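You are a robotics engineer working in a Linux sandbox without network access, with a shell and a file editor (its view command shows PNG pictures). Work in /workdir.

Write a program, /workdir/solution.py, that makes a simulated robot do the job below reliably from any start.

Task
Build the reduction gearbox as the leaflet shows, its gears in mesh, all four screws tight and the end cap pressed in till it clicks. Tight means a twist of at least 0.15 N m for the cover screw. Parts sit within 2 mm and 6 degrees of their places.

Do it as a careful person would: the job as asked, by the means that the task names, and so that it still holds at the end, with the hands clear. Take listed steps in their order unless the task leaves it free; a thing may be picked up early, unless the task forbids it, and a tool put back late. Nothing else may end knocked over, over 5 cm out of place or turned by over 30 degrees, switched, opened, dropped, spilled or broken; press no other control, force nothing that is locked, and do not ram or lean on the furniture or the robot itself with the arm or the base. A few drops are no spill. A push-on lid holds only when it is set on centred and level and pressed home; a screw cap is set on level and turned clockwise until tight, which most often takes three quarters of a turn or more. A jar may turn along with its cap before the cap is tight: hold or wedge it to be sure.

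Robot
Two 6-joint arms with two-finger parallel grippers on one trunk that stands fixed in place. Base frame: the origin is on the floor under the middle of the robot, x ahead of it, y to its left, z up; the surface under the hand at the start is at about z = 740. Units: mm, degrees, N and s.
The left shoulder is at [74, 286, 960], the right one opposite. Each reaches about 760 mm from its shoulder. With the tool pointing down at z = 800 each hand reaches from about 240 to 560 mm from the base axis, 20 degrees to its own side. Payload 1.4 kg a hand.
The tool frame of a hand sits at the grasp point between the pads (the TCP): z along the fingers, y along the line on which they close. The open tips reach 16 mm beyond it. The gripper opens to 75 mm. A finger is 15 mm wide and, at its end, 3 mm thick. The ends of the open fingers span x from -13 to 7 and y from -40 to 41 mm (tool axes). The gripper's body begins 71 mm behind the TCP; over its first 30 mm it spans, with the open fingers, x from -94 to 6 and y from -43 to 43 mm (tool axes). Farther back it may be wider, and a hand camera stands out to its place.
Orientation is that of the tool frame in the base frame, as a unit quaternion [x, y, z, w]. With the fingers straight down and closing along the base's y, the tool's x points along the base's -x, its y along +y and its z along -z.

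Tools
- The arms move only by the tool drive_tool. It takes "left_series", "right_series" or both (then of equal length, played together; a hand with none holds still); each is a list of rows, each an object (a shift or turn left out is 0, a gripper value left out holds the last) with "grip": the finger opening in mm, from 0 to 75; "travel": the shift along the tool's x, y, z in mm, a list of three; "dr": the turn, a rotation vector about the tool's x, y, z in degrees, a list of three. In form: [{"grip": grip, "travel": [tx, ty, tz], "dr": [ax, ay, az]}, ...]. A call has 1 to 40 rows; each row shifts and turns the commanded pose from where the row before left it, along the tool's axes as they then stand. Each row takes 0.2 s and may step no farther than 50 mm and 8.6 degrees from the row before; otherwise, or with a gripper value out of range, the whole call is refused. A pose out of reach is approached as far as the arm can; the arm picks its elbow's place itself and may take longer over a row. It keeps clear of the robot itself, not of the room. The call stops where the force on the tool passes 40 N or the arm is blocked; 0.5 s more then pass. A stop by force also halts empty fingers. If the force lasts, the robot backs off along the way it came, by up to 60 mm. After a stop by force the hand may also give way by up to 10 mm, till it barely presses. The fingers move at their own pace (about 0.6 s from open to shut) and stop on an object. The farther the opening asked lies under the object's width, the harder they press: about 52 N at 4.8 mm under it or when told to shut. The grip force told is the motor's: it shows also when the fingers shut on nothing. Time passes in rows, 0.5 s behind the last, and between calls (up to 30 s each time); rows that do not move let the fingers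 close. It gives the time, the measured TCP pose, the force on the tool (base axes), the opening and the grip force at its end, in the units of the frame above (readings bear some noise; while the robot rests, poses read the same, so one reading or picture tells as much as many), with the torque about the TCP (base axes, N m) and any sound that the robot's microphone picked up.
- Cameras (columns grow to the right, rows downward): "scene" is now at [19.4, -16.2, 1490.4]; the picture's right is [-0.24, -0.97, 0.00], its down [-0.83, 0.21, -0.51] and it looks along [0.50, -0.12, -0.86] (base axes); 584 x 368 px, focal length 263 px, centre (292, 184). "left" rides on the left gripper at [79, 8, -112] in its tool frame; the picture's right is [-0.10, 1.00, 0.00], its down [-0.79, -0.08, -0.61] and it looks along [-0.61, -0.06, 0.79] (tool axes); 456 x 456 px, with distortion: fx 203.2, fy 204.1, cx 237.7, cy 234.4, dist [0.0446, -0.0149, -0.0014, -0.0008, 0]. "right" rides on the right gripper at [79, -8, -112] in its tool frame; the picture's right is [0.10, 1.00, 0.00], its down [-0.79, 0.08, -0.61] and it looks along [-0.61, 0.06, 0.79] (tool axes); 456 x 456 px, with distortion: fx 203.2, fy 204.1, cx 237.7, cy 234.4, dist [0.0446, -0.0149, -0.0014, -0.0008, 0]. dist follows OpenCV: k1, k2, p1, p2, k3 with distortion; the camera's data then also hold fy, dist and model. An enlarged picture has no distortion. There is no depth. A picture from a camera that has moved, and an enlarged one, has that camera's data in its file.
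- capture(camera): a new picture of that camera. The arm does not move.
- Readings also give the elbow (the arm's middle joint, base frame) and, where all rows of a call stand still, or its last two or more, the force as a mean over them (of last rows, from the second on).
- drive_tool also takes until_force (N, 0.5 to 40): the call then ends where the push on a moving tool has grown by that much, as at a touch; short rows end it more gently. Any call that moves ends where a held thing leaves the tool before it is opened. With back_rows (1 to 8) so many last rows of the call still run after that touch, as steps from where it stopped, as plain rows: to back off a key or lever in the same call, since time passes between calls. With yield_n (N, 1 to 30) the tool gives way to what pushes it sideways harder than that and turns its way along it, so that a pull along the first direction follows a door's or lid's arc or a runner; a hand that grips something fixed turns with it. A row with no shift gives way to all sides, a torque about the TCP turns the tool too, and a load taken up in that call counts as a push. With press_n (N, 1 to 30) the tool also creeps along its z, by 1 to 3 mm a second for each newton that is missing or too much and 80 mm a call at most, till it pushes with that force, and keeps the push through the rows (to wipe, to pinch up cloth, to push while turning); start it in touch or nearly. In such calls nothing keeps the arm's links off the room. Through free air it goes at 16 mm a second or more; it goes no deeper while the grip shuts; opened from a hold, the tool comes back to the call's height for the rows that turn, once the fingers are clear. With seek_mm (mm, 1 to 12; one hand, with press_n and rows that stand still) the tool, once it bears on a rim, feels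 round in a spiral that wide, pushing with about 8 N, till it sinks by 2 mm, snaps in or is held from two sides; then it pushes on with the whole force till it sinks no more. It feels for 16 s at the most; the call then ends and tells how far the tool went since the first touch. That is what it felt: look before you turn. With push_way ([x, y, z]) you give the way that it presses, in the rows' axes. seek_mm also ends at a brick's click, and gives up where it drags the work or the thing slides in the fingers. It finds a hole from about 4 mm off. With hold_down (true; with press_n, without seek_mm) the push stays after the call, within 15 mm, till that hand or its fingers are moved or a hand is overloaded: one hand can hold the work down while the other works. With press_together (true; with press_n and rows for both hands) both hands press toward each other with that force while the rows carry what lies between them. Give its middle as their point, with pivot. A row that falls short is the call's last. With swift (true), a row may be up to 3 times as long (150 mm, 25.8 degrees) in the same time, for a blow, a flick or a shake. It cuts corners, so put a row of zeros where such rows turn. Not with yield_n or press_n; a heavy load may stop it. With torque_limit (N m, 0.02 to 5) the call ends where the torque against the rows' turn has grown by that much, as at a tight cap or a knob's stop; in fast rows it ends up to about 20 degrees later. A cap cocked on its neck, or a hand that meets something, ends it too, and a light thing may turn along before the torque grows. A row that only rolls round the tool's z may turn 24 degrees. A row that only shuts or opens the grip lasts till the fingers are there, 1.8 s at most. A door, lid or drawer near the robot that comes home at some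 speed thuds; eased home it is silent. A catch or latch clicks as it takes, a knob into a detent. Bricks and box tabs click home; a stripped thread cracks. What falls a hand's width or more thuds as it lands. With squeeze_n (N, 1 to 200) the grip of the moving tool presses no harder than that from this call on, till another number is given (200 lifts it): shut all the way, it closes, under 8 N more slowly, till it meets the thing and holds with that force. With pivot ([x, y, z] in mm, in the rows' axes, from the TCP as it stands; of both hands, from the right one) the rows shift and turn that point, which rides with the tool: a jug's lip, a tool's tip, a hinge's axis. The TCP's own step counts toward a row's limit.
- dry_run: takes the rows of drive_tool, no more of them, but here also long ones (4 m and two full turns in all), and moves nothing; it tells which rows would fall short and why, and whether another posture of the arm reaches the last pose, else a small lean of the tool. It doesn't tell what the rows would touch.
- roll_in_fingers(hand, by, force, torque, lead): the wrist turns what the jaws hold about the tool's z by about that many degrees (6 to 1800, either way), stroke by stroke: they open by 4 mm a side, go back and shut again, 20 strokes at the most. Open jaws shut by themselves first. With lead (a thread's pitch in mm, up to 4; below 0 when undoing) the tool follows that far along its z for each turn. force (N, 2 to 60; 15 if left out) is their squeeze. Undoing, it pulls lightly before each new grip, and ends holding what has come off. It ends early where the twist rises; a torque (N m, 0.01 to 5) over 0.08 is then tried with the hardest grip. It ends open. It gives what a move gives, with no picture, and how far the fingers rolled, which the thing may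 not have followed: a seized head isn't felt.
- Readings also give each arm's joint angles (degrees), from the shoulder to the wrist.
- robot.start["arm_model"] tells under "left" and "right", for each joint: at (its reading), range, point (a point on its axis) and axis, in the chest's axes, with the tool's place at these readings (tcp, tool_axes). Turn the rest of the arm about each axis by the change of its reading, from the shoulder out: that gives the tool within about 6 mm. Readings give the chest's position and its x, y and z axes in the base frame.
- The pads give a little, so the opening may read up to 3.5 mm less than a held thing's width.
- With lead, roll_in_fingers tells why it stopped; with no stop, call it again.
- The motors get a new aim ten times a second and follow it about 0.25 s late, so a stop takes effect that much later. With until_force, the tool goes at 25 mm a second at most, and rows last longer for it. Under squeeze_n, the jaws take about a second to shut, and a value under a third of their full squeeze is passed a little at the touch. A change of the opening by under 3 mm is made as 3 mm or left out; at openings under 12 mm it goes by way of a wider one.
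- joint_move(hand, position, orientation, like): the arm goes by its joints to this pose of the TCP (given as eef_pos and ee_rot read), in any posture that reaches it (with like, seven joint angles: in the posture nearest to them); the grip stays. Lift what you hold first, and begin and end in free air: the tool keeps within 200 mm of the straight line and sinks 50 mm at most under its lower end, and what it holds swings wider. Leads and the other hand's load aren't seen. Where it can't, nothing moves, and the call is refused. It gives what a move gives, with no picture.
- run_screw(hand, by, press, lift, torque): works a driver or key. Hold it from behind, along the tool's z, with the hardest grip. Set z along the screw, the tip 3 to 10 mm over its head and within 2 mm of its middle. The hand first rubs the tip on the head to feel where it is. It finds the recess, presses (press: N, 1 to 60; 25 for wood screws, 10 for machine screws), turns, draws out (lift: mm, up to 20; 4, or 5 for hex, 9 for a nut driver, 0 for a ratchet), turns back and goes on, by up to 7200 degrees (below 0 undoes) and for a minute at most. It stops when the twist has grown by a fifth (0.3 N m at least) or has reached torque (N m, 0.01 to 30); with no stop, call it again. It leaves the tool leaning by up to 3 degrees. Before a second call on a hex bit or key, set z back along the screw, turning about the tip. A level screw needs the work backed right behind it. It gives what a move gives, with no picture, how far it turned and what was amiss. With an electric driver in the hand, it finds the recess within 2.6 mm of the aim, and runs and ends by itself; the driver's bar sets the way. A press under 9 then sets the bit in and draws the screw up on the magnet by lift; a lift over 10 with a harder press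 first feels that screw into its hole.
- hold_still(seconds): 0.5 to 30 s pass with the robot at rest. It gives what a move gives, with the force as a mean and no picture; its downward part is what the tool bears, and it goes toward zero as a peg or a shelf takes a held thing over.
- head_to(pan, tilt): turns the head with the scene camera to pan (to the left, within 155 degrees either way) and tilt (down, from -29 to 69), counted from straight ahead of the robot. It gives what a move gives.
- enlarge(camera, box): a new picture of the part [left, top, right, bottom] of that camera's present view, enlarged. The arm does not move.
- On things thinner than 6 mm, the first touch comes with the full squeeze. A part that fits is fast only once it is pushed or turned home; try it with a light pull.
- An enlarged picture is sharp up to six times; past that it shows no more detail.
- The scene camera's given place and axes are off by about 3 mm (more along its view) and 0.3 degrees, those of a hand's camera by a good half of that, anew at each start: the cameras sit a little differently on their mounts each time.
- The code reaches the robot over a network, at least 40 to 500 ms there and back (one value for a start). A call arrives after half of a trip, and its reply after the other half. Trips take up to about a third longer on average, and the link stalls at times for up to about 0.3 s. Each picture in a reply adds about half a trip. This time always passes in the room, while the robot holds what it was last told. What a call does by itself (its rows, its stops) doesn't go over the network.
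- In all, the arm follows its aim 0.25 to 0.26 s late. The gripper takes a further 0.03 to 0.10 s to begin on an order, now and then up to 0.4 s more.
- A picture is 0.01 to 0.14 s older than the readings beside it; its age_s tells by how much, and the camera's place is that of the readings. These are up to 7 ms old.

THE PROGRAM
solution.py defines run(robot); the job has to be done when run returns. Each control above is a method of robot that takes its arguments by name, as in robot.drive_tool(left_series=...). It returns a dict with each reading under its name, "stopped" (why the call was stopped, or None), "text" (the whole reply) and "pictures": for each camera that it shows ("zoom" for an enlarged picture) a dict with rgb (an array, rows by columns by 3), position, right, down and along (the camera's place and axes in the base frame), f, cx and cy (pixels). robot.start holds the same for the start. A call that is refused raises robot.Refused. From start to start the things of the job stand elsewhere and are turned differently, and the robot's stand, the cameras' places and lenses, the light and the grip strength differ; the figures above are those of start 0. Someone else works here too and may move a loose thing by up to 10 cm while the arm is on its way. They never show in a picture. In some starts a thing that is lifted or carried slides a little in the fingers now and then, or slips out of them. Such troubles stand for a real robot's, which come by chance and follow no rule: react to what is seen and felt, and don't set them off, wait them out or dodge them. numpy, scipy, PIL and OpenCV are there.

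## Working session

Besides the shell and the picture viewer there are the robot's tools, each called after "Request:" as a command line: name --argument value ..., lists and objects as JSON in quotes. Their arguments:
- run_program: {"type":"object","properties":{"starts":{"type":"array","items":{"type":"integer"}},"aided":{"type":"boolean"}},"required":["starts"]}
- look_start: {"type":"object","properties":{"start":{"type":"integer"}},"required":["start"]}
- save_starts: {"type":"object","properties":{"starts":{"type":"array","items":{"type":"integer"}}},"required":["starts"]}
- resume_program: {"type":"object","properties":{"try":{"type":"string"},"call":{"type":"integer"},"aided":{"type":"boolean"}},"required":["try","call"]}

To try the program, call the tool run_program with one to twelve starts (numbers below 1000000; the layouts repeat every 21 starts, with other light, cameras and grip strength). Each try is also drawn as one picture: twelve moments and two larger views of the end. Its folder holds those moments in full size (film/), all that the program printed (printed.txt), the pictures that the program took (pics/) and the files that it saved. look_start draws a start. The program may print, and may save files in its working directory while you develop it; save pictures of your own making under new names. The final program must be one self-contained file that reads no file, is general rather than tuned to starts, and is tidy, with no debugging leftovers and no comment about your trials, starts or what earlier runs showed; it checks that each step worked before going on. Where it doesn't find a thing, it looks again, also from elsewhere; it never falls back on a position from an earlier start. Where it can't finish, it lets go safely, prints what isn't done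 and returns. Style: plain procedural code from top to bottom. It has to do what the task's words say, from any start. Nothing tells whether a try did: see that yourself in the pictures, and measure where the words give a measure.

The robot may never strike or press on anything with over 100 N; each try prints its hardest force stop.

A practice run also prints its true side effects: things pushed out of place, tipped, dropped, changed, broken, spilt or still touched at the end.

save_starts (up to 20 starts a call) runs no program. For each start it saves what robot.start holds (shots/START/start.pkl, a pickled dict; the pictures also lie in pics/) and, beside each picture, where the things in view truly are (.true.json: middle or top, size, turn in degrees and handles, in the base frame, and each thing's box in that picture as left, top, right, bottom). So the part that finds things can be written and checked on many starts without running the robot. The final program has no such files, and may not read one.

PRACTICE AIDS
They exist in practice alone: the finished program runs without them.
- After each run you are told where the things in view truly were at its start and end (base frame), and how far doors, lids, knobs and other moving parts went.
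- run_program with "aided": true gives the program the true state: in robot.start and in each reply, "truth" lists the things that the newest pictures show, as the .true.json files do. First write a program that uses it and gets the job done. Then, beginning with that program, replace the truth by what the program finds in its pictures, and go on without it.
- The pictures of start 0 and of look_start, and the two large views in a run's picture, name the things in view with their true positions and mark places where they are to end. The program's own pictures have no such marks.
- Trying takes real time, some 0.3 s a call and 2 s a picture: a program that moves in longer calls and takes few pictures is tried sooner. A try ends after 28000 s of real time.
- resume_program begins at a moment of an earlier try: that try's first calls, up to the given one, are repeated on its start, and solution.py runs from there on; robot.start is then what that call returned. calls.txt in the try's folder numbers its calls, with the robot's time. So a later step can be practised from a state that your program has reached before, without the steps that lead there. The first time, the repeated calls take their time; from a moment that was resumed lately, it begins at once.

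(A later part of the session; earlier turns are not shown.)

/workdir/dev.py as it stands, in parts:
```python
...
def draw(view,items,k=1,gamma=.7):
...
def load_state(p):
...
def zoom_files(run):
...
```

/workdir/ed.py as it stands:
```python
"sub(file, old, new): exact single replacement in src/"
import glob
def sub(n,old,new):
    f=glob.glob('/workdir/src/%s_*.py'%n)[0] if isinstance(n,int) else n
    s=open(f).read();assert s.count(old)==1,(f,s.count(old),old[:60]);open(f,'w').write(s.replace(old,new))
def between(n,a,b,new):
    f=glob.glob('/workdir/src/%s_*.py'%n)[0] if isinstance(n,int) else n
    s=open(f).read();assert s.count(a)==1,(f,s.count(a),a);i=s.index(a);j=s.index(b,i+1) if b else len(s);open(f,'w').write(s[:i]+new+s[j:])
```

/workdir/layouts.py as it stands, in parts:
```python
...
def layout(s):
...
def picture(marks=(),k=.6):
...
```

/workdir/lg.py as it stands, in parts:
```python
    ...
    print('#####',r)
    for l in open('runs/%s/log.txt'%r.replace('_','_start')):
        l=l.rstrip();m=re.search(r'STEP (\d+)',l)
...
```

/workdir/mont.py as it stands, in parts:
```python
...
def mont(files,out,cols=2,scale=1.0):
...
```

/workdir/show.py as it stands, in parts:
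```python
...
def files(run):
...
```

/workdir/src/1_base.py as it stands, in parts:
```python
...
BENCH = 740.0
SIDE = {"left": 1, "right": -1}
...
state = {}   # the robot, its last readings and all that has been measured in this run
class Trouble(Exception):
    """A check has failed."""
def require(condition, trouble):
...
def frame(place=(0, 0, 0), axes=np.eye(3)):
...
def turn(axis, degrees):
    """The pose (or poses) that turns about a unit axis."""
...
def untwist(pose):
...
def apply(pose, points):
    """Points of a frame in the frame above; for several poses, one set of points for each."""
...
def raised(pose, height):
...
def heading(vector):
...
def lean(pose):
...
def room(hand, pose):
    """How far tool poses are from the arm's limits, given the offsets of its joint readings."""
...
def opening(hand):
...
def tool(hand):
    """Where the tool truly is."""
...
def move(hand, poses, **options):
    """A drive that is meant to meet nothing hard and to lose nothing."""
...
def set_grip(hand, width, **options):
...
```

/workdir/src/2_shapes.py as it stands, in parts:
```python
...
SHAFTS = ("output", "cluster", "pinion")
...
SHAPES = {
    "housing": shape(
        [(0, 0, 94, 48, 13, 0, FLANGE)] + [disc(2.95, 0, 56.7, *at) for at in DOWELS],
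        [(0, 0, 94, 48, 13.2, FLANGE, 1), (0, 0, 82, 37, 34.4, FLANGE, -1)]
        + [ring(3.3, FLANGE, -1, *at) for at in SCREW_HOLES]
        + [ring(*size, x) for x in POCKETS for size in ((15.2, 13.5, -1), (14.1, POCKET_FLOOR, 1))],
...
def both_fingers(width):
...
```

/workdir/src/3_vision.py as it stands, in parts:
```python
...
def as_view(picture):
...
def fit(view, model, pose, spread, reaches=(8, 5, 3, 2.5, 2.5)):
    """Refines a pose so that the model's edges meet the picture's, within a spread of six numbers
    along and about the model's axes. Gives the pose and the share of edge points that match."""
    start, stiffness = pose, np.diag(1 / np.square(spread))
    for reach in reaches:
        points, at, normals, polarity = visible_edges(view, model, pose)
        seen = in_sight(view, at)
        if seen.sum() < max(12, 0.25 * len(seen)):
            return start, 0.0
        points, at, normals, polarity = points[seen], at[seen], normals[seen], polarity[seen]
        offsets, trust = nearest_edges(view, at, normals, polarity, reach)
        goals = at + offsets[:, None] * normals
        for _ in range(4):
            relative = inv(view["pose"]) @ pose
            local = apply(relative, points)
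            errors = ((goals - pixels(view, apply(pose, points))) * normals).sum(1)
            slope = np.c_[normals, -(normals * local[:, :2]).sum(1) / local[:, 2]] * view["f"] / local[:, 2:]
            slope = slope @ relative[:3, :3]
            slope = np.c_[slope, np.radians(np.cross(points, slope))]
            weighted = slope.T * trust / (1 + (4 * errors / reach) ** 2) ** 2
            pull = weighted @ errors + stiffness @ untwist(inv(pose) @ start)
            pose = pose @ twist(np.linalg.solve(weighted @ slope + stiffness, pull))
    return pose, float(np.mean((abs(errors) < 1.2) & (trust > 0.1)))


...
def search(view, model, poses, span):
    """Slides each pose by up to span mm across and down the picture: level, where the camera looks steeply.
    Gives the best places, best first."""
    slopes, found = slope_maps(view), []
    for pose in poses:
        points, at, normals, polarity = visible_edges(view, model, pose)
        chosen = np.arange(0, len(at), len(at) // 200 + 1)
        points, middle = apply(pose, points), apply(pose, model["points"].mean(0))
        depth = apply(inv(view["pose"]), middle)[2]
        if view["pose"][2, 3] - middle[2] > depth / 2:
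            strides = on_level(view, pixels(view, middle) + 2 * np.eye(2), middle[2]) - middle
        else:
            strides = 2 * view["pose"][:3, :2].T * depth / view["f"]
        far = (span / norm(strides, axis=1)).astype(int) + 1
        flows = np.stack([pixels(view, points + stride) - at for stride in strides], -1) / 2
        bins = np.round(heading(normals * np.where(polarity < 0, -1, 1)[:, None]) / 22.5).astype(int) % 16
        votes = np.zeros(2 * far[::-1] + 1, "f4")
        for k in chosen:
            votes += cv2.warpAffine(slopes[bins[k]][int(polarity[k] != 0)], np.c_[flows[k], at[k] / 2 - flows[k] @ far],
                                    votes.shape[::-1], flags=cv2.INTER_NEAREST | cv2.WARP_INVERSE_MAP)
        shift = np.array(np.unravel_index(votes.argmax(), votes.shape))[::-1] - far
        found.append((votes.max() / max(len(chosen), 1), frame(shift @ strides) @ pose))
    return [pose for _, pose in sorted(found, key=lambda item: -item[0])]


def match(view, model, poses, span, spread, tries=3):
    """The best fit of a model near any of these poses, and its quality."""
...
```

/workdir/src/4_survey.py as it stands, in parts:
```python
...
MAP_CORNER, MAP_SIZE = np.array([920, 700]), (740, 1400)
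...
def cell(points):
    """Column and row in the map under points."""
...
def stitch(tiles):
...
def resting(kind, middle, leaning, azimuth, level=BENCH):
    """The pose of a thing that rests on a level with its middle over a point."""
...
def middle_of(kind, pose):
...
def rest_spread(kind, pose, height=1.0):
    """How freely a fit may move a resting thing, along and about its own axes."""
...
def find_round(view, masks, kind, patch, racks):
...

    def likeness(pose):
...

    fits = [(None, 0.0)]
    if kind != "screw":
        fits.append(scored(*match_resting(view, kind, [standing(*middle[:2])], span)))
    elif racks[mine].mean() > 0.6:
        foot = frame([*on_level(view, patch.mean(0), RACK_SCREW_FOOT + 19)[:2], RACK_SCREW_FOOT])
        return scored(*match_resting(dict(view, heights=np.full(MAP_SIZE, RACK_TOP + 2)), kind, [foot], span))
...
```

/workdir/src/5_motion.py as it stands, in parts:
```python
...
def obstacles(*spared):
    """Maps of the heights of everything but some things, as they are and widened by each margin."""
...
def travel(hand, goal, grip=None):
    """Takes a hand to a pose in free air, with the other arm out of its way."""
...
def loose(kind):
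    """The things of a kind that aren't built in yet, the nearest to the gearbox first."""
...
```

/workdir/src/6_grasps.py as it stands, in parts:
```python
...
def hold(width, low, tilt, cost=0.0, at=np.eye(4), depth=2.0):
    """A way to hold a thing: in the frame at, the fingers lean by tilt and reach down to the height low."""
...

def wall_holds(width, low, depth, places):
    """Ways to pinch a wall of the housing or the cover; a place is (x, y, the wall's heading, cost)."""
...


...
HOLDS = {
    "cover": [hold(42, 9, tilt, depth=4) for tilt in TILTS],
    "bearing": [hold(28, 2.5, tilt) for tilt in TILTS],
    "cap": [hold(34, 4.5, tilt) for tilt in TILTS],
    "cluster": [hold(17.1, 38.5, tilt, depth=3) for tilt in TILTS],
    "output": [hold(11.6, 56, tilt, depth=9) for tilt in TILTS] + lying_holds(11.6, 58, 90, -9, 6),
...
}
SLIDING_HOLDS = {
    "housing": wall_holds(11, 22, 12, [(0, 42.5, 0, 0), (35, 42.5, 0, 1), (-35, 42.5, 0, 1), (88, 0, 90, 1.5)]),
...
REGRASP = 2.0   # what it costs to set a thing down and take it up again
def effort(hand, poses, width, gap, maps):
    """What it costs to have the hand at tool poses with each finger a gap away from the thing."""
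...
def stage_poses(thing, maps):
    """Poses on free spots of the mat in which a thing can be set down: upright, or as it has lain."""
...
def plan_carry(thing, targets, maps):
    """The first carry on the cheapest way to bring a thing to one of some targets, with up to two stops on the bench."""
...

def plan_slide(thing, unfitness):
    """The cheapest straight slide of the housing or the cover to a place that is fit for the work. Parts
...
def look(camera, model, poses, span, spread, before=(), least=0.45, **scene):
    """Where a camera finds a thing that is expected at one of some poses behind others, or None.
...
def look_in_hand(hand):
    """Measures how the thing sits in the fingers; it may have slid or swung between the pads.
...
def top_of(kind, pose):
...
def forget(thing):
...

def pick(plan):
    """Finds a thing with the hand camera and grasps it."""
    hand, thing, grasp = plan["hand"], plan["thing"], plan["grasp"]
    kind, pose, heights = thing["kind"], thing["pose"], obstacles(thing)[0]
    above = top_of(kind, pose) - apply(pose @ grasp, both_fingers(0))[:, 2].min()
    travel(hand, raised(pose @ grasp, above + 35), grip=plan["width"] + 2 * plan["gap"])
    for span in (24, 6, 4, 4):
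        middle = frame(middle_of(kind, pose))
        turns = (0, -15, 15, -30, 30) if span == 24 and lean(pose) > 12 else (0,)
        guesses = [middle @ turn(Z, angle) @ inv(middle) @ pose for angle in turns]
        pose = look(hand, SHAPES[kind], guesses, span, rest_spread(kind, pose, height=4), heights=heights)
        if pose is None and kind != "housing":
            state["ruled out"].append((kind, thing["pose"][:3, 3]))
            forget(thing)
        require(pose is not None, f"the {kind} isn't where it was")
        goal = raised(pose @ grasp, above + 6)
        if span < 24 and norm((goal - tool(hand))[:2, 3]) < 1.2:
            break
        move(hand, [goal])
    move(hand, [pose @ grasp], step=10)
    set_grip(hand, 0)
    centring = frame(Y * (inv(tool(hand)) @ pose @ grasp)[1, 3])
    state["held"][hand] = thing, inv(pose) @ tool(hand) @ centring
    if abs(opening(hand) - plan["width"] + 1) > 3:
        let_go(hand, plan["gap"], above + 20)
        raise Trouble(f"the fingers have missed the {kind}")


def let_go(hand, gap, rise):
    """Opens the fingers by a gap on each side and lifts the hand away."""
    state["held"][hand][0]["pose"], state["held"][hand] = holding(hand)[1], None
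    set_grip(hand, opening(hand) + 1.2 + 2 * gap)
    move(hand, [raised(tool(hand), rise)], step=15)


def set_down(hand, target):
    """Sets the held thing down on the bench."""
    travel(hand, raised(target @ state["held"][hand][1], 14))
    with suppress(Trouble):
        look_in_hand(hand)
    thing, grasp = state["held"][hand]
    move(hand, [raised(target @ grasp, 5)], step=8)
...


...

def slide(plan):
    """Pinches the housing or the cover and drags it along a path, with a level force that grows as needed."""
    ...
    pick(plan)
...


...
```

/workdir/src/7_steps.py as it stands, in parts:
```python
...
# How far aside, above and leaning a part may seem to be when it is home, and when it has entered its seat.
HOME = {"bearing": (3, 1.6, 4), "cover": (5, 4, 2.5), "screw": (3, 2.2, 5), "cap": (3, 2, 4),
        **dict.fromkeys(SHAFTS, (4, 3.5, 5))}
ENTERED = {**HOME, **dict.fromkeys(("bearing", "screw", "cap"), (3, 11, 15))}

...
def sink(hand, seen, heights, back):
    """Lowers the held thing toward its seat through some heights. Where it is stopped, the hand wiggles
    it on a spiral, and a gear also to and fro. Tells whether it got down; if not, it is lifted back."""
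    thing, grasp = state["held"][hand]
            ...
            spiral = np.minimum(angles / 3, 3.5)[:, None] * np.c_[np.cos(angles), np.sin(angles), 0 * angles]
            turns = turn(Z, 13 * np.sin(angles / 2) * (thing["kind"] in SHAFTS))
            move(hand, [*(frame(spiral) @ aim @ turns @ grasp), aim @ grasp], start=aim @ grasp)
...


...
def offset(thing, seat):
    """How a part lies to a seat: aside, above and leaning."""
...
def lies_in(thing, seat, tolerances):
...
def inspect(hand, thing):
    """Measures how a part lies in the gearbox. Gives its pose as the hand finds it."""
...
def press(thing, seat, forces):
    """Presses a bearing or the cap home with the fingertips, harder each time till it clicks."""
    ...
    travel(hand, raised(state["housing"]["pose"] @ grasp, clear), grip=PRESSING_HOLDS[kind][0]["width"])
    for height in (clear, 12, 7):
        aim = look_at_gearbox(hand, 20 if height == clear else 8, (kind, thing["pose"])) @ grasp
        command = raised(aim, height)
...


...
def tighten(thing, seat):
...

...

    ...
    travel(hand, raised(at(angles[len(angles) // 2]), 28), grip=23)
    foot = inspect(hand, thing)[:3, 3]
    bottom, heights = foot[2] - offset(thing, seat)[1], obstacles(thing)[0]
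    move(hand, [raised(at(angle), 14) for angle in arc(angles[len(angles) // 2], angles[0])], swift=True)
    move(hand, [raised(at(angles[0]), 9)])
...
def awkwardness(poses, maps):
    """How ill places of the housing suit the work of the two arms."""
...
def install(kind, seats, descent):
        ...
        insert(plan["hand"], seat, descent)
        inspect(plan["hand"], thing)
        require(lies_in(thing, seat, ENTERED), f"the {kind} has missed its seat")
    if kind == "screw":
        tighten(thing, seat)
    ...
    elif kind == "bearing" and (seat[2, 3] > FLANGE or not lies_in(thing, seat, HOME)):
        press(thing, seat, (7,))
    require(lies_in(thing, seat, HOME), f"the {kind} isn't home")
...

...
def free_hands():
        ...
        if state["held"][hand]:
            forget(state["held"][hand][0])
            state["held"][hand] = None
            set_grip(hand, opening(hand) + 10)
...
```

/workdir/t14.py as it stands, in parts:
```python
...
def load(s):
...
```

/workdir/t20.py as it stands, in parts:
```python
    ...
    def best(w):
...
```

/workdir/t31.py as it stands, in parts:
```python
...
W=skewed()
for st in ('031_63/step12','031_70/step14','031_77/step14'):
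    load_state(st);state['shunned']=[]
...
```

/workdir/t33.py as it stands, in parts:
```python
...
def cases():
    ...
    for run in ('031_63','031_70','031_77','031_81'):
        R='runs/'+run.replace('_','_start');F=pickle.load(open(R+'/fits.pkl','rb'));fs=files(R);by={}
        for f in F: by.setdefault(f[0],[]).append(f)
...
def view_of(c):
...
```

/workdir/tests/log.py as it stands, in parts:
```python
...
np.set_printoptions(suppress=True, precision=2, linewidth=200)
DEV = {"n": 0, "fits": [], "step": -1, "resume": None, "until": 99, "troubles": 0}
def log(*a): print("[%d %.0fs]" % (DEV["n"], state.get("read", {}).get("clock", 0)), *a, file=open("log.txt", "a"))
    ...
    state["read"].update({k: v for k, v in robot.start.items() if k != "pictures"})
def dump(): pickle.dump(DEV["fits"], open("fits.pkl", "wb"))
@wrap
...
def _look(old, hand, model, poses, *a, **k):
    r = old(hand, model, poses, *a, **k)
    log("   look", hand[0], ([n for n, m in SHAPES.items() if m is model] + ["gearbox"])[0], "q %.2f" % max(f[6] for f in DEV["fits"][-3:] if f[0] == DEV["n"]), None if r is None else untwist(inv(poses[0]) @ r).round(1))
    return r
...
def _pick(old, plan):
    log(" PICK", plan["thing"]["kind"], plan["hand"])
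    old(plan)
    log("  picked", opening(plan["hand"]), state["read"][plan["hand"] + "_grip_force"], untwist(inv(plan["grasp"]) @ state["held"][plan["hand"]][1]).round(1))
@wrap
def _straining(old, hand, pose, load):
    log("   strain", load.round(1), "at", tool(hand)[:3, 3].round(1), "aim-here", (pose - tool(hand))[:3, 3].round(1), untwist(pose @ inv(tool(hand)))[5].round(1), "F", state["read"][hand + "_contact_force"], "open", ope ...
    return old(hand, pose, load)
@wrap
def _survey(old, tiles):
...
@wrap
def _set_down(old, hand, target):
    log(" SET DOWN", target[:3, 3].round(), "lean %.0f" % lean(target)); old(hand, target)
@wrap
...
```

```bash
cd /workdir && cat > e5.py <<'E'
from ed import *
sub(3,'len(at) // 200 + 1','len(at) // 150 + 1')
sub(6,'''SLIDING_HOLDS = {''','''ASKEW_HOLDS = [hold(15 if height == 20 else min(13 * abs(np.cos(skew)) + 24 * abs(np.sin(skew)), 25), -0.5 - 0.21 * height, tilt,
                    abs(np.sin(2 * skew)) / 2, frame(Z * height) @ turn(Y, -78) @ turn(Z, np.degrees(skew)), 3)
               for skew in np.radians(np.arange(0, 360, 18)) for height in (20, 12) for tilt in (-15, 0, 15, 28, 36, 43)
               if height == 12 or abs(np.sin(skew)) < 0.7]
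SLIDING_HOLDS = {''')
sub(6,'''def plan_slide(''','''def plan_snatch(thing, maps):
    """A carry to open ground for a lying screw that the fingers can take only askew, so that it may turn in them."""
    pose = thing["pose"] = resting("screw", middle_of("screw", thing["pose"]), 78, heading(thing["pose"][:3, 2]))
    stages, plans = np.reshape(stage_poses(thing, maps), (-1, 4, 4)), [{"cost": np.inf}]
    for hand in SIDE:
        for way in ASKEW_HOLDS:
            taking = effort(hand, pose @ way["pose"][None], way["width"], 4, maps)[0] + way["cost"]
            if np.isfinite(taking) and len(stages):
                total = taking + effort(hand, stages @ way["pose"], way["width"], 6, maps) + np.arange(len(stages)) / 50
                plans.append({"cost": total.min(), "thing": thing, "hand": hand, "grasp": way["pose"], "gap": 4, "askew": True,
                              "width": way["width"], "final": False, "target": stages[total.argmin()]})
    return min(plans, key=lambda plan: plan["cost"])


def plan_slide(''')
between(6,'def pick(plan)','def let_go','''def pick(plan):
    """Finds a thing with the hand camera and grasps it. Tells whether it did: a thing that is found
    to point another way than planned for is only noted."""
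    hand, thing, grasp = plan["hand"], plan["thing"], plan["grasp"]
    kind, pose, heights = thing["kind"], thing["pose"], obstacles(thing)[0]
    above = top_of(kind, pose) - apply(pose @ grasp, both_fingers(0))[:, 2].min()
    travel(hand, raised(pose @ grasp, above + 35), grip=plan["width"] + 2 * plan["gap"])
    for span in (24, 6, 4, 4):
        middle = frame(middle_of(kind, pose))
        turns = np.arange(0, 360, 15 if span == 24 and lean(pose) > 12 else 360)
        guesses = [middle @ turn(Z, angle) @ inv(middle) @ pose for angle in turns if kind == "screw" or not 30 < angle < 330]
        pose = look(hand, SHAPES[kind], guesses, span, rest_spread(kind, pose, height=4), heights=heights)
        if pose is None and kind != "housing":
            state["ruled out"].append((kind, thing["pose"][:3, 3]))
            forget(thing)
        require(pose is not None, f"the {kind} isn't where it was")
        if lean(inv(thing["pose"]) @ pose) > 12:
            thing["pose"] = raised(pose, (middle_of(kind, thing["pose"]) - middle_of(kind, pose))[2])
            return False
        goal = raised(pose @ grasp, above + 6)
        if span < 24 and norm((goal - tool(hand))[:2, 3]) < 1.2:
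            break
        move(hand, [goal])
    move(hand, [pose @ grasp], step=10)
    set_grip(hand, 0)
    centring = frame(Y * (inv(tool(hand)) @ pose @ grasp)[1, 3])
    state["held"][hand] = thing, inv(pose) @ tool(hand) @ centring
    if opening(hand) < 5 or abs(opening(hand) - plan["width"] + 1) > 3 and "askew" not in plan:
        let_go(hand, plan["gap"], above + 20)
        raise Trouble(f"the fingers have missed the {kind}")
    return True


''')
between(6,'''    for _ in range(4):
        plans = []''','def slide','''    for _ in range(7):
        plans = []
        for thing in things:
            plans.append(plan_carry(thing, targets, obstacles(thing)))
            if plans[-1]["cost"] < 3:
                break
        if min(plan["cost"] for plan in plans) > 7:
            plans += [plan_snatch(thing, obstacles(thing)) for thing in things if thing["kind"] == "screw" and lean(thing["pose"]) > 45]
        plan = min(plans, key=lambda plan: plan["cost"] + 2 * REGRASP * ("askew" in plan))
        require(np.isfinite(plan["cost"]), f"the {things[0]['kind']} can't be grasped where it lies")
        if pick(plan):
            if plan["final"]:
                return plan
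            set_down(plan["hand"], plan["target"], "askew" not in plan)
        things = [plan["thing"]]
    raise Trouble(f"the {things[0]['kind']} can't be brought to its place")


''')
sub(6,'''def set_down(hand, target):
    """Sets the held thing down on the bench."""
    travel(hand, raised(target @ state["held"][hand][1], 14))
    with suppress(Trouble):
        look_in_hand(hand)
''','''def set_down(hand, target, square=True):
    """Sets the held thing down on the bench; if it was grasped square, after a look at how it sits."""
    travel(hand, raised(target @ state["held"][hand][1], 14))
    if square:
        with suppress(Trouble):
            look_in_hand(hand)
''')
sub(7,'"screw": (3, 2.2, 5)','"screw": (3, 3.5, 6)')
sub(7,'''**dict.fromkeys(("bearing", "screw", "cap"), (3, 11, 15))}''','''"bearing": (3, 11, 15), "screw": (3, 12.5, 15), "cap": (3, 11, 15)}''')
sub(7,'''it on a spiral, and a gear also to and fro.''','''it on a spiral, and a gear that stands on teeth also to and fro.''')
sub(7,'''13 * np.sin(angles / 2) * (thing["kind"] in SHAFTS))''','''10 * np.sin(angles / 3) * (thing["kind"] in SHAFTS and height > 5))''')
sub(7,'''    for height in (clear, 12, 7):
''','''    proud = max(offset(thing, seat)[1], 4)
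    for height in (clear, proud + 8, proud + 3):
''')
sub(7,'press(thing, seat, (7,))','press(thing, seat, (2, 7))')
sub(7,'''    foot = inspect(hand, thing)[:3, 3]
''','''    foot = inspect(hand, thing)[:3, 3]
    require(lies_in(thing, seat, ENTERED), "the screw has missed its hole")
''')
sub(7,'''        inspect(plan["hand"], thing)
        require(lies_in(thing, seat, ENTERED), f"the {kind} has missed its seat")
''','''        if kind != "screw":
            inspect(plan["hand"], thing)
            require(lies_in(thing, seat, ENTERED), f"the {kind} has missed its seat")
''')
sub(7,'''            forget(state["held"][hand][0])
''','')
sub('tests/log.py','''    old(plan)
    log("  picked"''','''    if not old(plan): return log("  REPLAN")
    log("  picked"''')
sub('tests/log.py','''state["held"][plan["hand"]][1]).round(1))
''','''state["held"][plan["hand"]][1]).round(1))
    return True
@wrap
def _plan_snatch(old, thing, maps):
    p = old(thing, maps); log(" SNATCH", thing["pose"][:3, 3].round(), "cost %.2f" % p["cost"], *((p["hand"], p["width"], untwist(turn(Y, 78) @ p["grasp"]).round(), p["target"][:2, 3].round()) if "hand" in p else ())); return p
''')
sub('tests/log.py','''def _set_down(old, hand, target):
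    log(" SET DOWN", target[:3, 3].round(), "lean %.0f" % lean(target)); old(hand, target)''','''def _set_down(old, hand, target, *a):
    log(" SET DOWN", target[:3, 3].round(), "lean %.0f" % lean(target)); old(hand, target, *a)''')
sub('tests/log.py','''    r = old(hand, model, poses, *a, **k)
''','''    r = old(hand, model, poses, *a, **k); DEV["looks"].append((DEV["n"], poses, a[:2]))
''')
sub('tests/log.py','''"fits": [],''','''"fits": [], "looks": [],''')
sub('tests/log.py','''open("fits.pkl", "wb"))''','''open("fits.pkl", "wb")); pickle.dump(DEV["looks"], open("looks.pkl", "wb"))''')
sub('lg.py','SLIDE|','SLIDE|SNATCH|REPLAN|')
E
python e5.py; cat > t41.py <<'E'
from t33 import *
for st in ('031_63/step12','031_70/step14','031_77/step14'):
    load_state(st);state['shunned']=[]
    for th in loose('screw'):
        t=time.time();p=plan_snatch(th,obstacles(th))
        print(st,th['pose'][:3,3].round(),round(p['cost'],1),*((p['hand'],round(p['width']),'tilt',round(180-lean(th['pose']@p['grasp'])),p['target'][:2,3].round()) if 'hand' in p else ()),'%.1fs'%(time.time()-t))
# first looks at lying screws over all directions
import re
for run in ('031_63','031_70','031_77','031_81'):
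    R='runs/'+run.replace('_','_start');F=pickle.load(open(R+'/fits.pkl','rb'));fs=files(R);L=open(R+'/log.txt').read().split('\n')
    for a,b in zip(L,L[1:]):
        if 'PICK screw' in a and 'look' in b:
            n=int(b[1:].split()[0]);M=[f for f in F if f[0]==n];best=max(M,key=lambda f:f[6])
            if lean(best[5])<45: continue
            v=view_of((run,n,fs[n],M[0][8],best));mid=frame(middle_of('screw',best[5])+[3,-4,0]);t=time.time()
            G=[mid@turn(Z,a+7)@inv(mid)@best[5] for a in np.arange(0,360,15)]
            p,q=match(v,SHAPES['screw'],G,24,rest_spread('screw',best[5],4));print(run,n,'%.2f -> %.2f'%(best[6],q),(inv(best[5])@p)[:3,3].round(1),round(lean(inv(best[5])@p)),'%.1fs'%(time.time()-t))
E
python t41.py
```

```text
031_63/step12 [ 512. -371.  743.] 1.6 right 24 tilt 28 [400. 158.] 3.2s
031_63/step12 [ 380. -436.  743.] 6.6 right 25 tilt 36 [410. 140.] 2.8s
031_63/step12 [ 595. -559.  743.] 2.5 right 25 tilt 36 [410. 140.] 2.8s
031_70/step14 [ 508. -554.  743.] 1.1 right 25 tilt 15 [ 446. -310.] 2.8s
031_77/step14 [ 528. -199.  743.] 1.2 right 15 tilt 15 [ 381. -483.] 2.8s
031_63 537 0.94 -> 0.93 [ 0.  -0.1  0. ] 0 0.7s
031_63 554 0.88 -> 0.90 [0. 0. 0.] 0 0.6s
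031_63 647 0.83 -> 0.86 [ 0.1 -0.  -0. ] 0 0.7s
031_63 661 0.90 -> 0.49 [ 1.8 -2.1  1.8] 6 0.6s
031_70 379 0.94 -> 0.47 [-1.   1.   3.9] 3 0.6s
031_70 468 0.74 -> 0.75 [ 0.2 -0.   0. ] 0 0.7s
031_70 483 0.80 -> 0.85 [-0.   0.1  0. ] 0 0.7s
031_70 566 0.83 -> 0.84 [ 0. -0. -0.] 0 0.7s
031_70 580 0.89 -> 0.89 [-0.1 -0.   0. ] 0 0.7s
031_77 401 0.91 -> 0.68 [1.9 2.9 3.2] 10 0.6s
031_77 478 0.99 -> 0.62 [1.7 2.7 3.8] 9 0.6s
031_77 553 0.76 -> 0.76 [0.2 0.  0. ] 0 0.6s
031_77 569 0.92 -> 0.92 [ 0.1  0.  -0. ] 0 0.7s
031_81 364 0.88 -> 0.89 [-0. -0.  0.] 0 0.6s
031_81 517 0.68 -> 0.73 [0.4 0.1 0.1] 0 0.7s
031_81 529 0.88 -> 0.88 [ 0.1 -0.  -0. ] 0 0.6s
031_81 608 0.86 -> 0.89 [0.  0.1 0. ] 0 0.6s
031_81 621 0.82 -> 0.81 [0.  0.1 0. ] 0 0.7s
```

```bash
cd /workdir && cat > e6.py <<'E'
from ed import *
between(6,'ASKEW_HOLDS = [','SLIDING_HOLDS = {','')
sub(6,'''def wall_holds(''','''def askew_holds():
    """Ways to take a lying screw at any angle to its axis, round its middle or its head."""
    ways = []
    for skew in np.arange(0.0, 360, 18):
        across, along = abs(np.cos(np.radians(skew))), abs(np.sin(np.radians(skew)))
        for height, width in [(12, min(13 * across + 24 * along, 25))] + [(20, 15)] * int(along < 0.7):
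            at = frame(Z * height) @ turn(Y, -78) @ turn(Z, skew)
            ways += [hold(width, -0.5 - 0.21 * height, tilt, across * along, at, 3) for tilt in (-15, 0, 15, 28, 36, 43)]
    return ways


def wall_holds(''')
sub(6,'for way in ASKEW_HOLDS:','for way in askew_holds():')
sub(6,'''        turns = np.arange(0, 360, 15 if span == 24 and lean(pose) > 12 else 360)
        guesses = [middle @ turn(Z, angle) @ inv(middle) @ pose for angle in turns if kind == "screw" or not 30 < angle < 330]
''','''        doubt = 0 if lean(pose) < 12 else 8 if span < 24 else 180 if kind == "screw" else 32
        guesses = [middle @ turn(Z, angle) @ inv(middle) @ pose for angle in sorted(range(-doubt, doubt + 1, 8), key=abs)]
''')
E
python e6.py; cat > t42.py <<'E'
"feasibility of every part in the layouts"
from layouts import *
for s in map(int,sys.argv[1:]):
    layout(s);H=state['housing'];o='%d'%s
    for _ in range(2):
        present=awkwardness(H['pose'][None],None)[0];plan=plan_slide(H,awkwardness) if present>4 else {'cost':np.inf}
        if plan['cost']+1>=present: break
        H['pose']=plan['path'][-1];o+=' slide->%s %s'%(H['pose'][:2,3].round(),[t['kind'] for t in plan['in way']])
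        for t in plan['in way']: 
            m=obstacles(t);H0=H['pose'];H['pose']=plan['path'][0];c=plan_carry(t,stage_poses(t,obstacles(t))[:6],obstacles(t))['cost'];H['pose']=H0;o+='(%.1f)'%c;forget(t)
    o+=' awk %.1f |'%awkwardness(H['pose'][None],None)[0]
    seat={'bearing':(0,0,11),'output':(45,0,7),'cluster':(0,0,7),'pinion':(-45,0,7),'cover':(0,0,49),'screw':(80,35,49),'cap':(0,0,66)}
    for kind in ('bearing','output','cluster','pinion','cover','screw','cap'):
        left=loose(kind)
        while left:
            P=[plan_carry(t,[H['pose']@frame(seat[kind])],obstacles(t)) for t in left];k=int(np.argmin([p['cost'] for p in P]));c=P[k]['cost']
            if np.isinf(c):
                for t in left:
                    o+=' INF %s%s'%(kind,middle_of(kind,t['pose'])[:2].round())
                    if kind=='screw': o+='snatch %.1f'%plan_snatch(t,obstacles(t))['cost']
                    if kind=='cover': o+='slide %.1f'%plan_slide(t,lifting_cost)['cost']
                for t in left: forget(t)
                break
            for p in P:
                if np.isfinite(p['cost']):
                    if p['cost']>5.5: o+=' %s%s %.1f'%(kind,middle_of(kind,p['thing']['pose'])[:2].round(),p['cost'])
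                    if kind!='bearing' or len(loose(kind))>3 or 1: forget(p['thing'])
            left=loose(kind)
    print(o,flush=True)
E
(python t42.py 0 1 2 3 4 5 6 7 8 9 > /tmp/l1.txt 2>&1 &  python t42.py 10 11 12 13 14 15 16 17 18 19 > /tmp/l2.txt 2>&1; wait); cat /tmp/l1.txt /tmp/l2.txt
```

```text
0 awk 3.7 | INF screw[ 376. -424.]snatch inf INF screw[ 591. -544.]snatch 2.4
1 slide->[407. 102.] [] awk 0.7 | INF bearing[717. 407.]
2 awk 4.3 |
3 awk 4.5 |
4 slide->[ 403. -151.] ['screw', 'screw'](1.1)(2.2) awk 3.4 | INF cover[ 569. -391.]slide 2.4 INF screw[ 442. -379.]snatch 0.9
5 slide->[482.  -5.] ['bearing', 'cluster', 'cap'](inf)(0.4)(0.8) awk 2.8 | INF bearing[782. 262.] INF output[761.  91.] INF cover[ 686. -357.]slide 6.7 screw[ 533. -281.] 5.7
6 slide->[ 408. -118.] ['cap'](0.0) awk 1.6 |
7 slide->[466. -52.] [] awk 1.7 | INF bearing[331. -83.]
8 slide->[422.   8.] [] awk 0.0 | INF bearing[497. 220.]
9 slide->[465. -48.] ['pinion', 'screw'](0.1)(1.4) awk 2.3 | INF cover[ 663. -435.]slide 7.5 screw[ 458. -173.] 5.9
10 slide->[452. -13.] [] awk 0.6 | INF pinion[720. 322.] INF cover[ 598. -273.]slide 3.8 INF screw[ 444. -286.]snatch 1.7
11 slide->[435. -92.] ['cluster'](0.0) awk 2.0 | INF cover[ 569. -444.]slide 3.1
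12 slide->[ 371. -128.] ['cap'](0.0) awk 1.2 | INF cover[ 591. -307.]slide 3.2 INF screw[ 327. -358.]snatch inf INF screw[ 369. -418.]snatch inf INF screw[ 650. -456.]snatch 2.2
13 slide->[458. -24.] ['bearing', 'cap'](0.0)(0.0) awk 0.5 | INF bearing[666.  24.] INF cover[ 643. -310.]slide 5.7 screw[ 465. -202.] 7.0
14 awk 0.4 | INF cover[655. -60.]slide 7.9
15 slide->[431. -73.] [] awk 1.3 | INF bearing[701. 112.] INF pinion[742. 232.] INF cover[ 698. -444.]slide 8.1 INF screw[ 464. -381.]snatch inf INF screw[ 736. -247.]snatch inf
16 slide->[452.  23.] ['bearing'](0.1) awk 0.6 | INF cover[ 729. -289.]slide 5.8 screw[ 583. -127.] 5.6
17 slide->[ 444. -104.] ['bearing', 'output'](0.1)(0.4) awk 3.1 | INF cover[ 648. -220.]slide 5.2 INF screw[ 578. -421.]snatch 1.5
18 awk 0.0 | INF cover[ 608. -375.]slide 4.3
19 slide->[477. -39.] ['cluster'](0.0) awk 2.4 | INF output[737. 236.] INF cover[ 632. -364.]slide 5.3
```

```bash
cd /workdir && cat > t43.py <<'E'
from layouts import *
layout(0)
flat={m:np.full(MAP_SIZE,BENCH,'f4') for m in (0,1,3,6,12)}
for kind in ('bearing','pinion','cluster','screw'):
    o=kind
    for w in HOLDS[kind][:6]:
        r=np.arange(500,800,2.);P=frame(np.c_[60+r,300+0*r,BENCH+0*r])@w['pose'];c=effort('left',P,w['width'],6,flat);rm=room('left',P)
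        o+=' %d:%s/%s'%(round(180-lean(w['pose'])),r[np.isfinite(c)].max() if np.isfinite(c).any() else None,r[rm>0].max())
    print(o)
ims=[]
for s in (1,5,10,15,19,12):
    layout(s);ims.append(picture(k=.7))
mont(ims,'v/a.png',2,1)
E
python t43.py
```

```text
Traceback (most recent call last):
  File "/workdir/t43.py", line 8, in <module>
    o+=' %d:%s/%s'%(round(180-lean(w['pose'])),r[np.isfinite(c)].max() if np.isfinite(c).any() else None,r[rm>0].max())
                                                                                                         ~~~~~~~~~~~^^
ValueError: zero-size array to reduction operation maximum which has no identity
```

View /workdir/v/a.png

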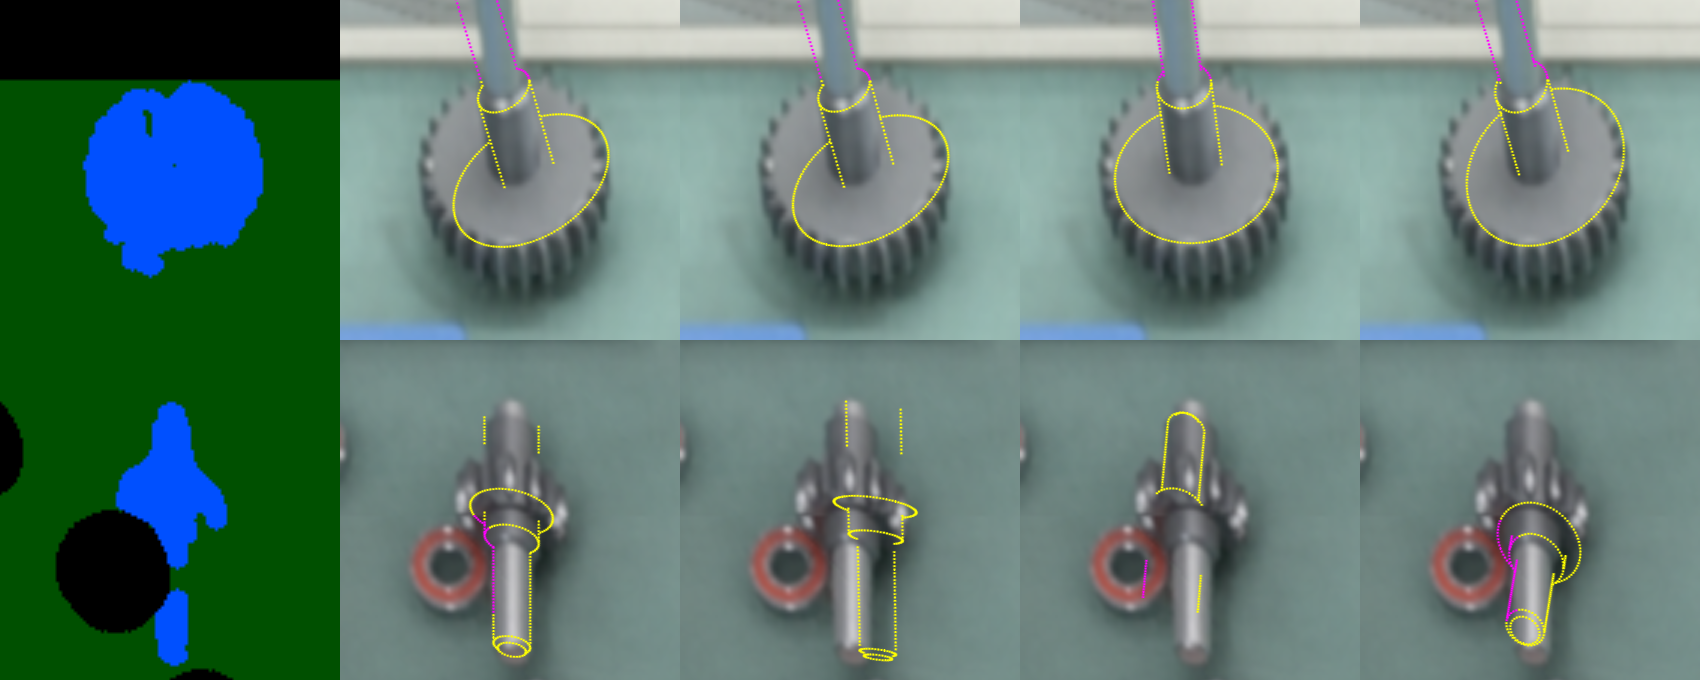

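```bash
cd /workdir && sed -i 's/np.arange(500,800,2.)/np.arange(300,800,2.)/' t43.py && python t43.py
```

```text
bearing 0:482.0/490.0 10:524.0/532.0 20:568.0/576.0 28:604.0/612.0 35:636.0/642.0 42:664.0/670.0
pinion 0:468.0/482.0 10:510.0/524.0 20:552.0/566.0 28:590.0/602.0 35:622.0/632.0 42:652.0/662.0
cluster 0:474.0/486.0 10:516.0/528.0 20:560.0/572.0 28:596.0/608.0 35:628.0/638.0 42:660.0/668.0
screw 0:478.0/488.0 10:522.0/532.0 20:566.0/574.0 28:602.0/610.0 35:634.0/642.0 42:664.0/670.0
```

View /workdir/v/a.png

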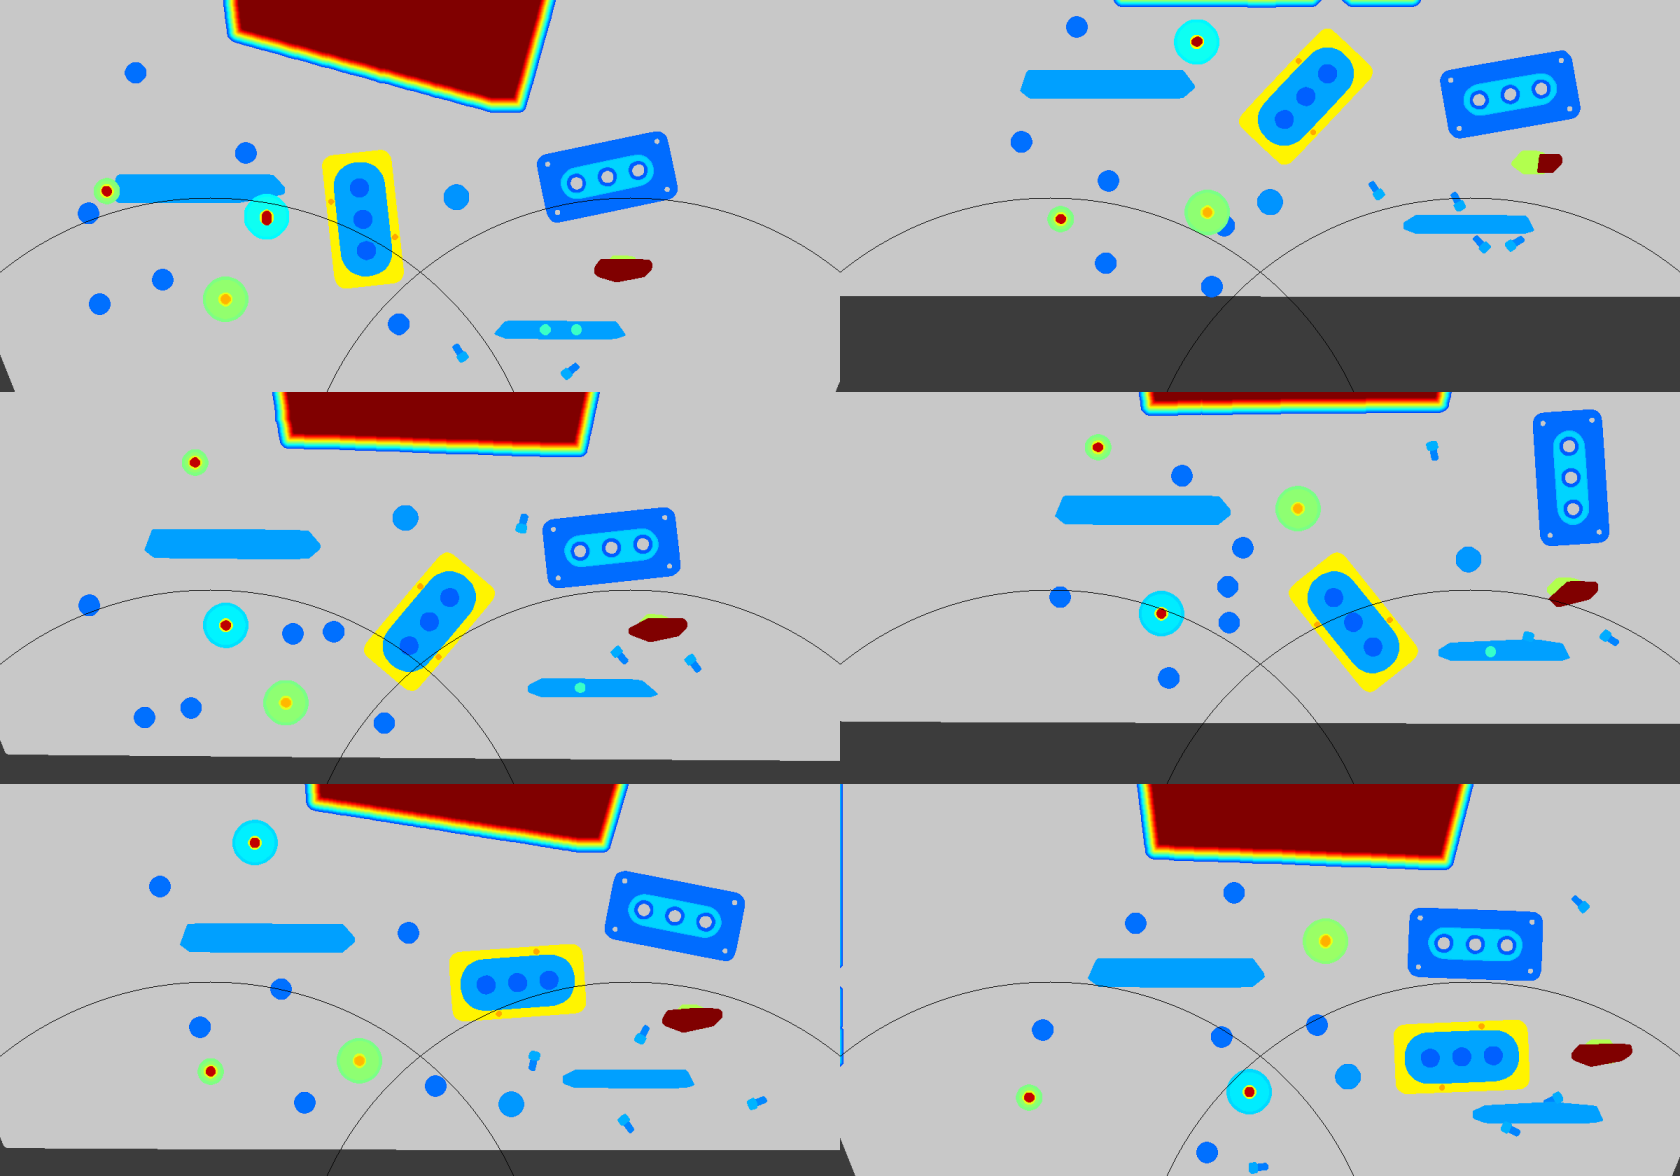

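```bash
cd /workdir && cat > t44.py <<'E'
from layouts import *
ims=[]
for s,c in ((0,(376,-424)),(12,(345,-390)),(15,(464,-381)),(5,(500,-330)),(10,(444,-286))):
    layout(s);d=load(s);v=stitch([dict(as_view(p),pose=state['head error']@as_view(p)['pose']) for p in d['tiles']]);k=3
    im=draw(v,[(t['kind'],t['pose']) for t in loose('screw')],k)
    h=cv2.resize((state['fixtures']>BENCH).astype('u1'),None,fx=k,fy=k,interpolation=cv2.INTER_NEAREST);cv2.drawContours(im,cv2.findContours(h,cv2.RETR_LIST,cv2.CHAIN_APPROX_NONE)[0],-1,(0,0,255),1)
    u=(cell(np.array(c))*k).astype(int);ims.append(im[u[1]-180:u[1]+180,u[0]-250:u[0]+250])
    print(s,[(t['name'],t['centre'],t.get('size')) for t in d['truth'] if 'screw' in t['name'] or 'rack' in t['name'] or 'strip' in t['name']])
print({t['name'] for t in d['truth']})
ims.append(cv2.imread(zoom_files('runs/031_start63')[712]))
mont([cv2.resize(i,(500,360)) for i in ims],'v/a.png',3,1)
E
python t44.py
```

```text
0 [('cover screw', [461.0, -305.0, 745.0], [13.0, 13.0, 24.0]), ('cover screw', [493.0, -376.0, 745.0], [13.0, 13.0, 24.0]), ('cover screw', [377.0, -423.0, 745.0], [13.0, 13.0, 24.0]), ('cover screw', [591.0, -543.0, 745.0], [13.0, 13.0, 24.0])]
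12 [('cover screw', [274.0, 1.0, 745.0], [13.0, 13.0, 24.0]), ('cover screw', [327.0, -358.0, 745.0], [13.0, 13.0, 24.0]), ('cover screw', [371.0, -419.0, 745.0], [13.0, 13.0, 24.0]), ('cover screw', [650.0, -456.0, 745.0], [13.0, 13.0, 24.0])]
15 [('cover screw', [735.0, -246.0, 745.0], [13.0, 13.0, 24.0]), ('cover screw', [450.0, -328.0, 756.0], [13.0, 13.0, 24.0]), ('cover screw', [471.0, -389.0, 745.0], [13.0, 13.0, 24.0]), ('cover screw', [469.0, -498.0, 745.0], [13.0, 13.0, 24.0])]
5 [('cover screw', [550.0, -165.0, 745.0], [13.0, 13.0, 24.0]), ('cover screw', [534.0, -281.0, 746.0], [13.0, 13.0, 24.0]), ('cover screw', [473.0, -315.0, 746.0], [13.0, 13.0, 24.0]), ('cover screw', [474.0, -365.0, 745.0], [13.0, 13.0, 24.0])]
10 [('cover screw', [635.0, -145.0, 745.0], [13.0, 13.0, 24.0]), ('cover screw', [400.0, -228.0, 756.0], [13.0, 13.0, 24.0]), ('cover screw', [446.0, -285.0, 745.0], [13.0, 13.0, 24.0]), ('cover screw', [436.0, -391.0, 745.0], [13.0, 13.0, 24.0])]
{'cover screw', 'gearbox cover', 'input pinion shaft', 'sealed bearing', 'gearbox housing', 'cluster gear shaft', 'end cap', 'output shaft'}
```

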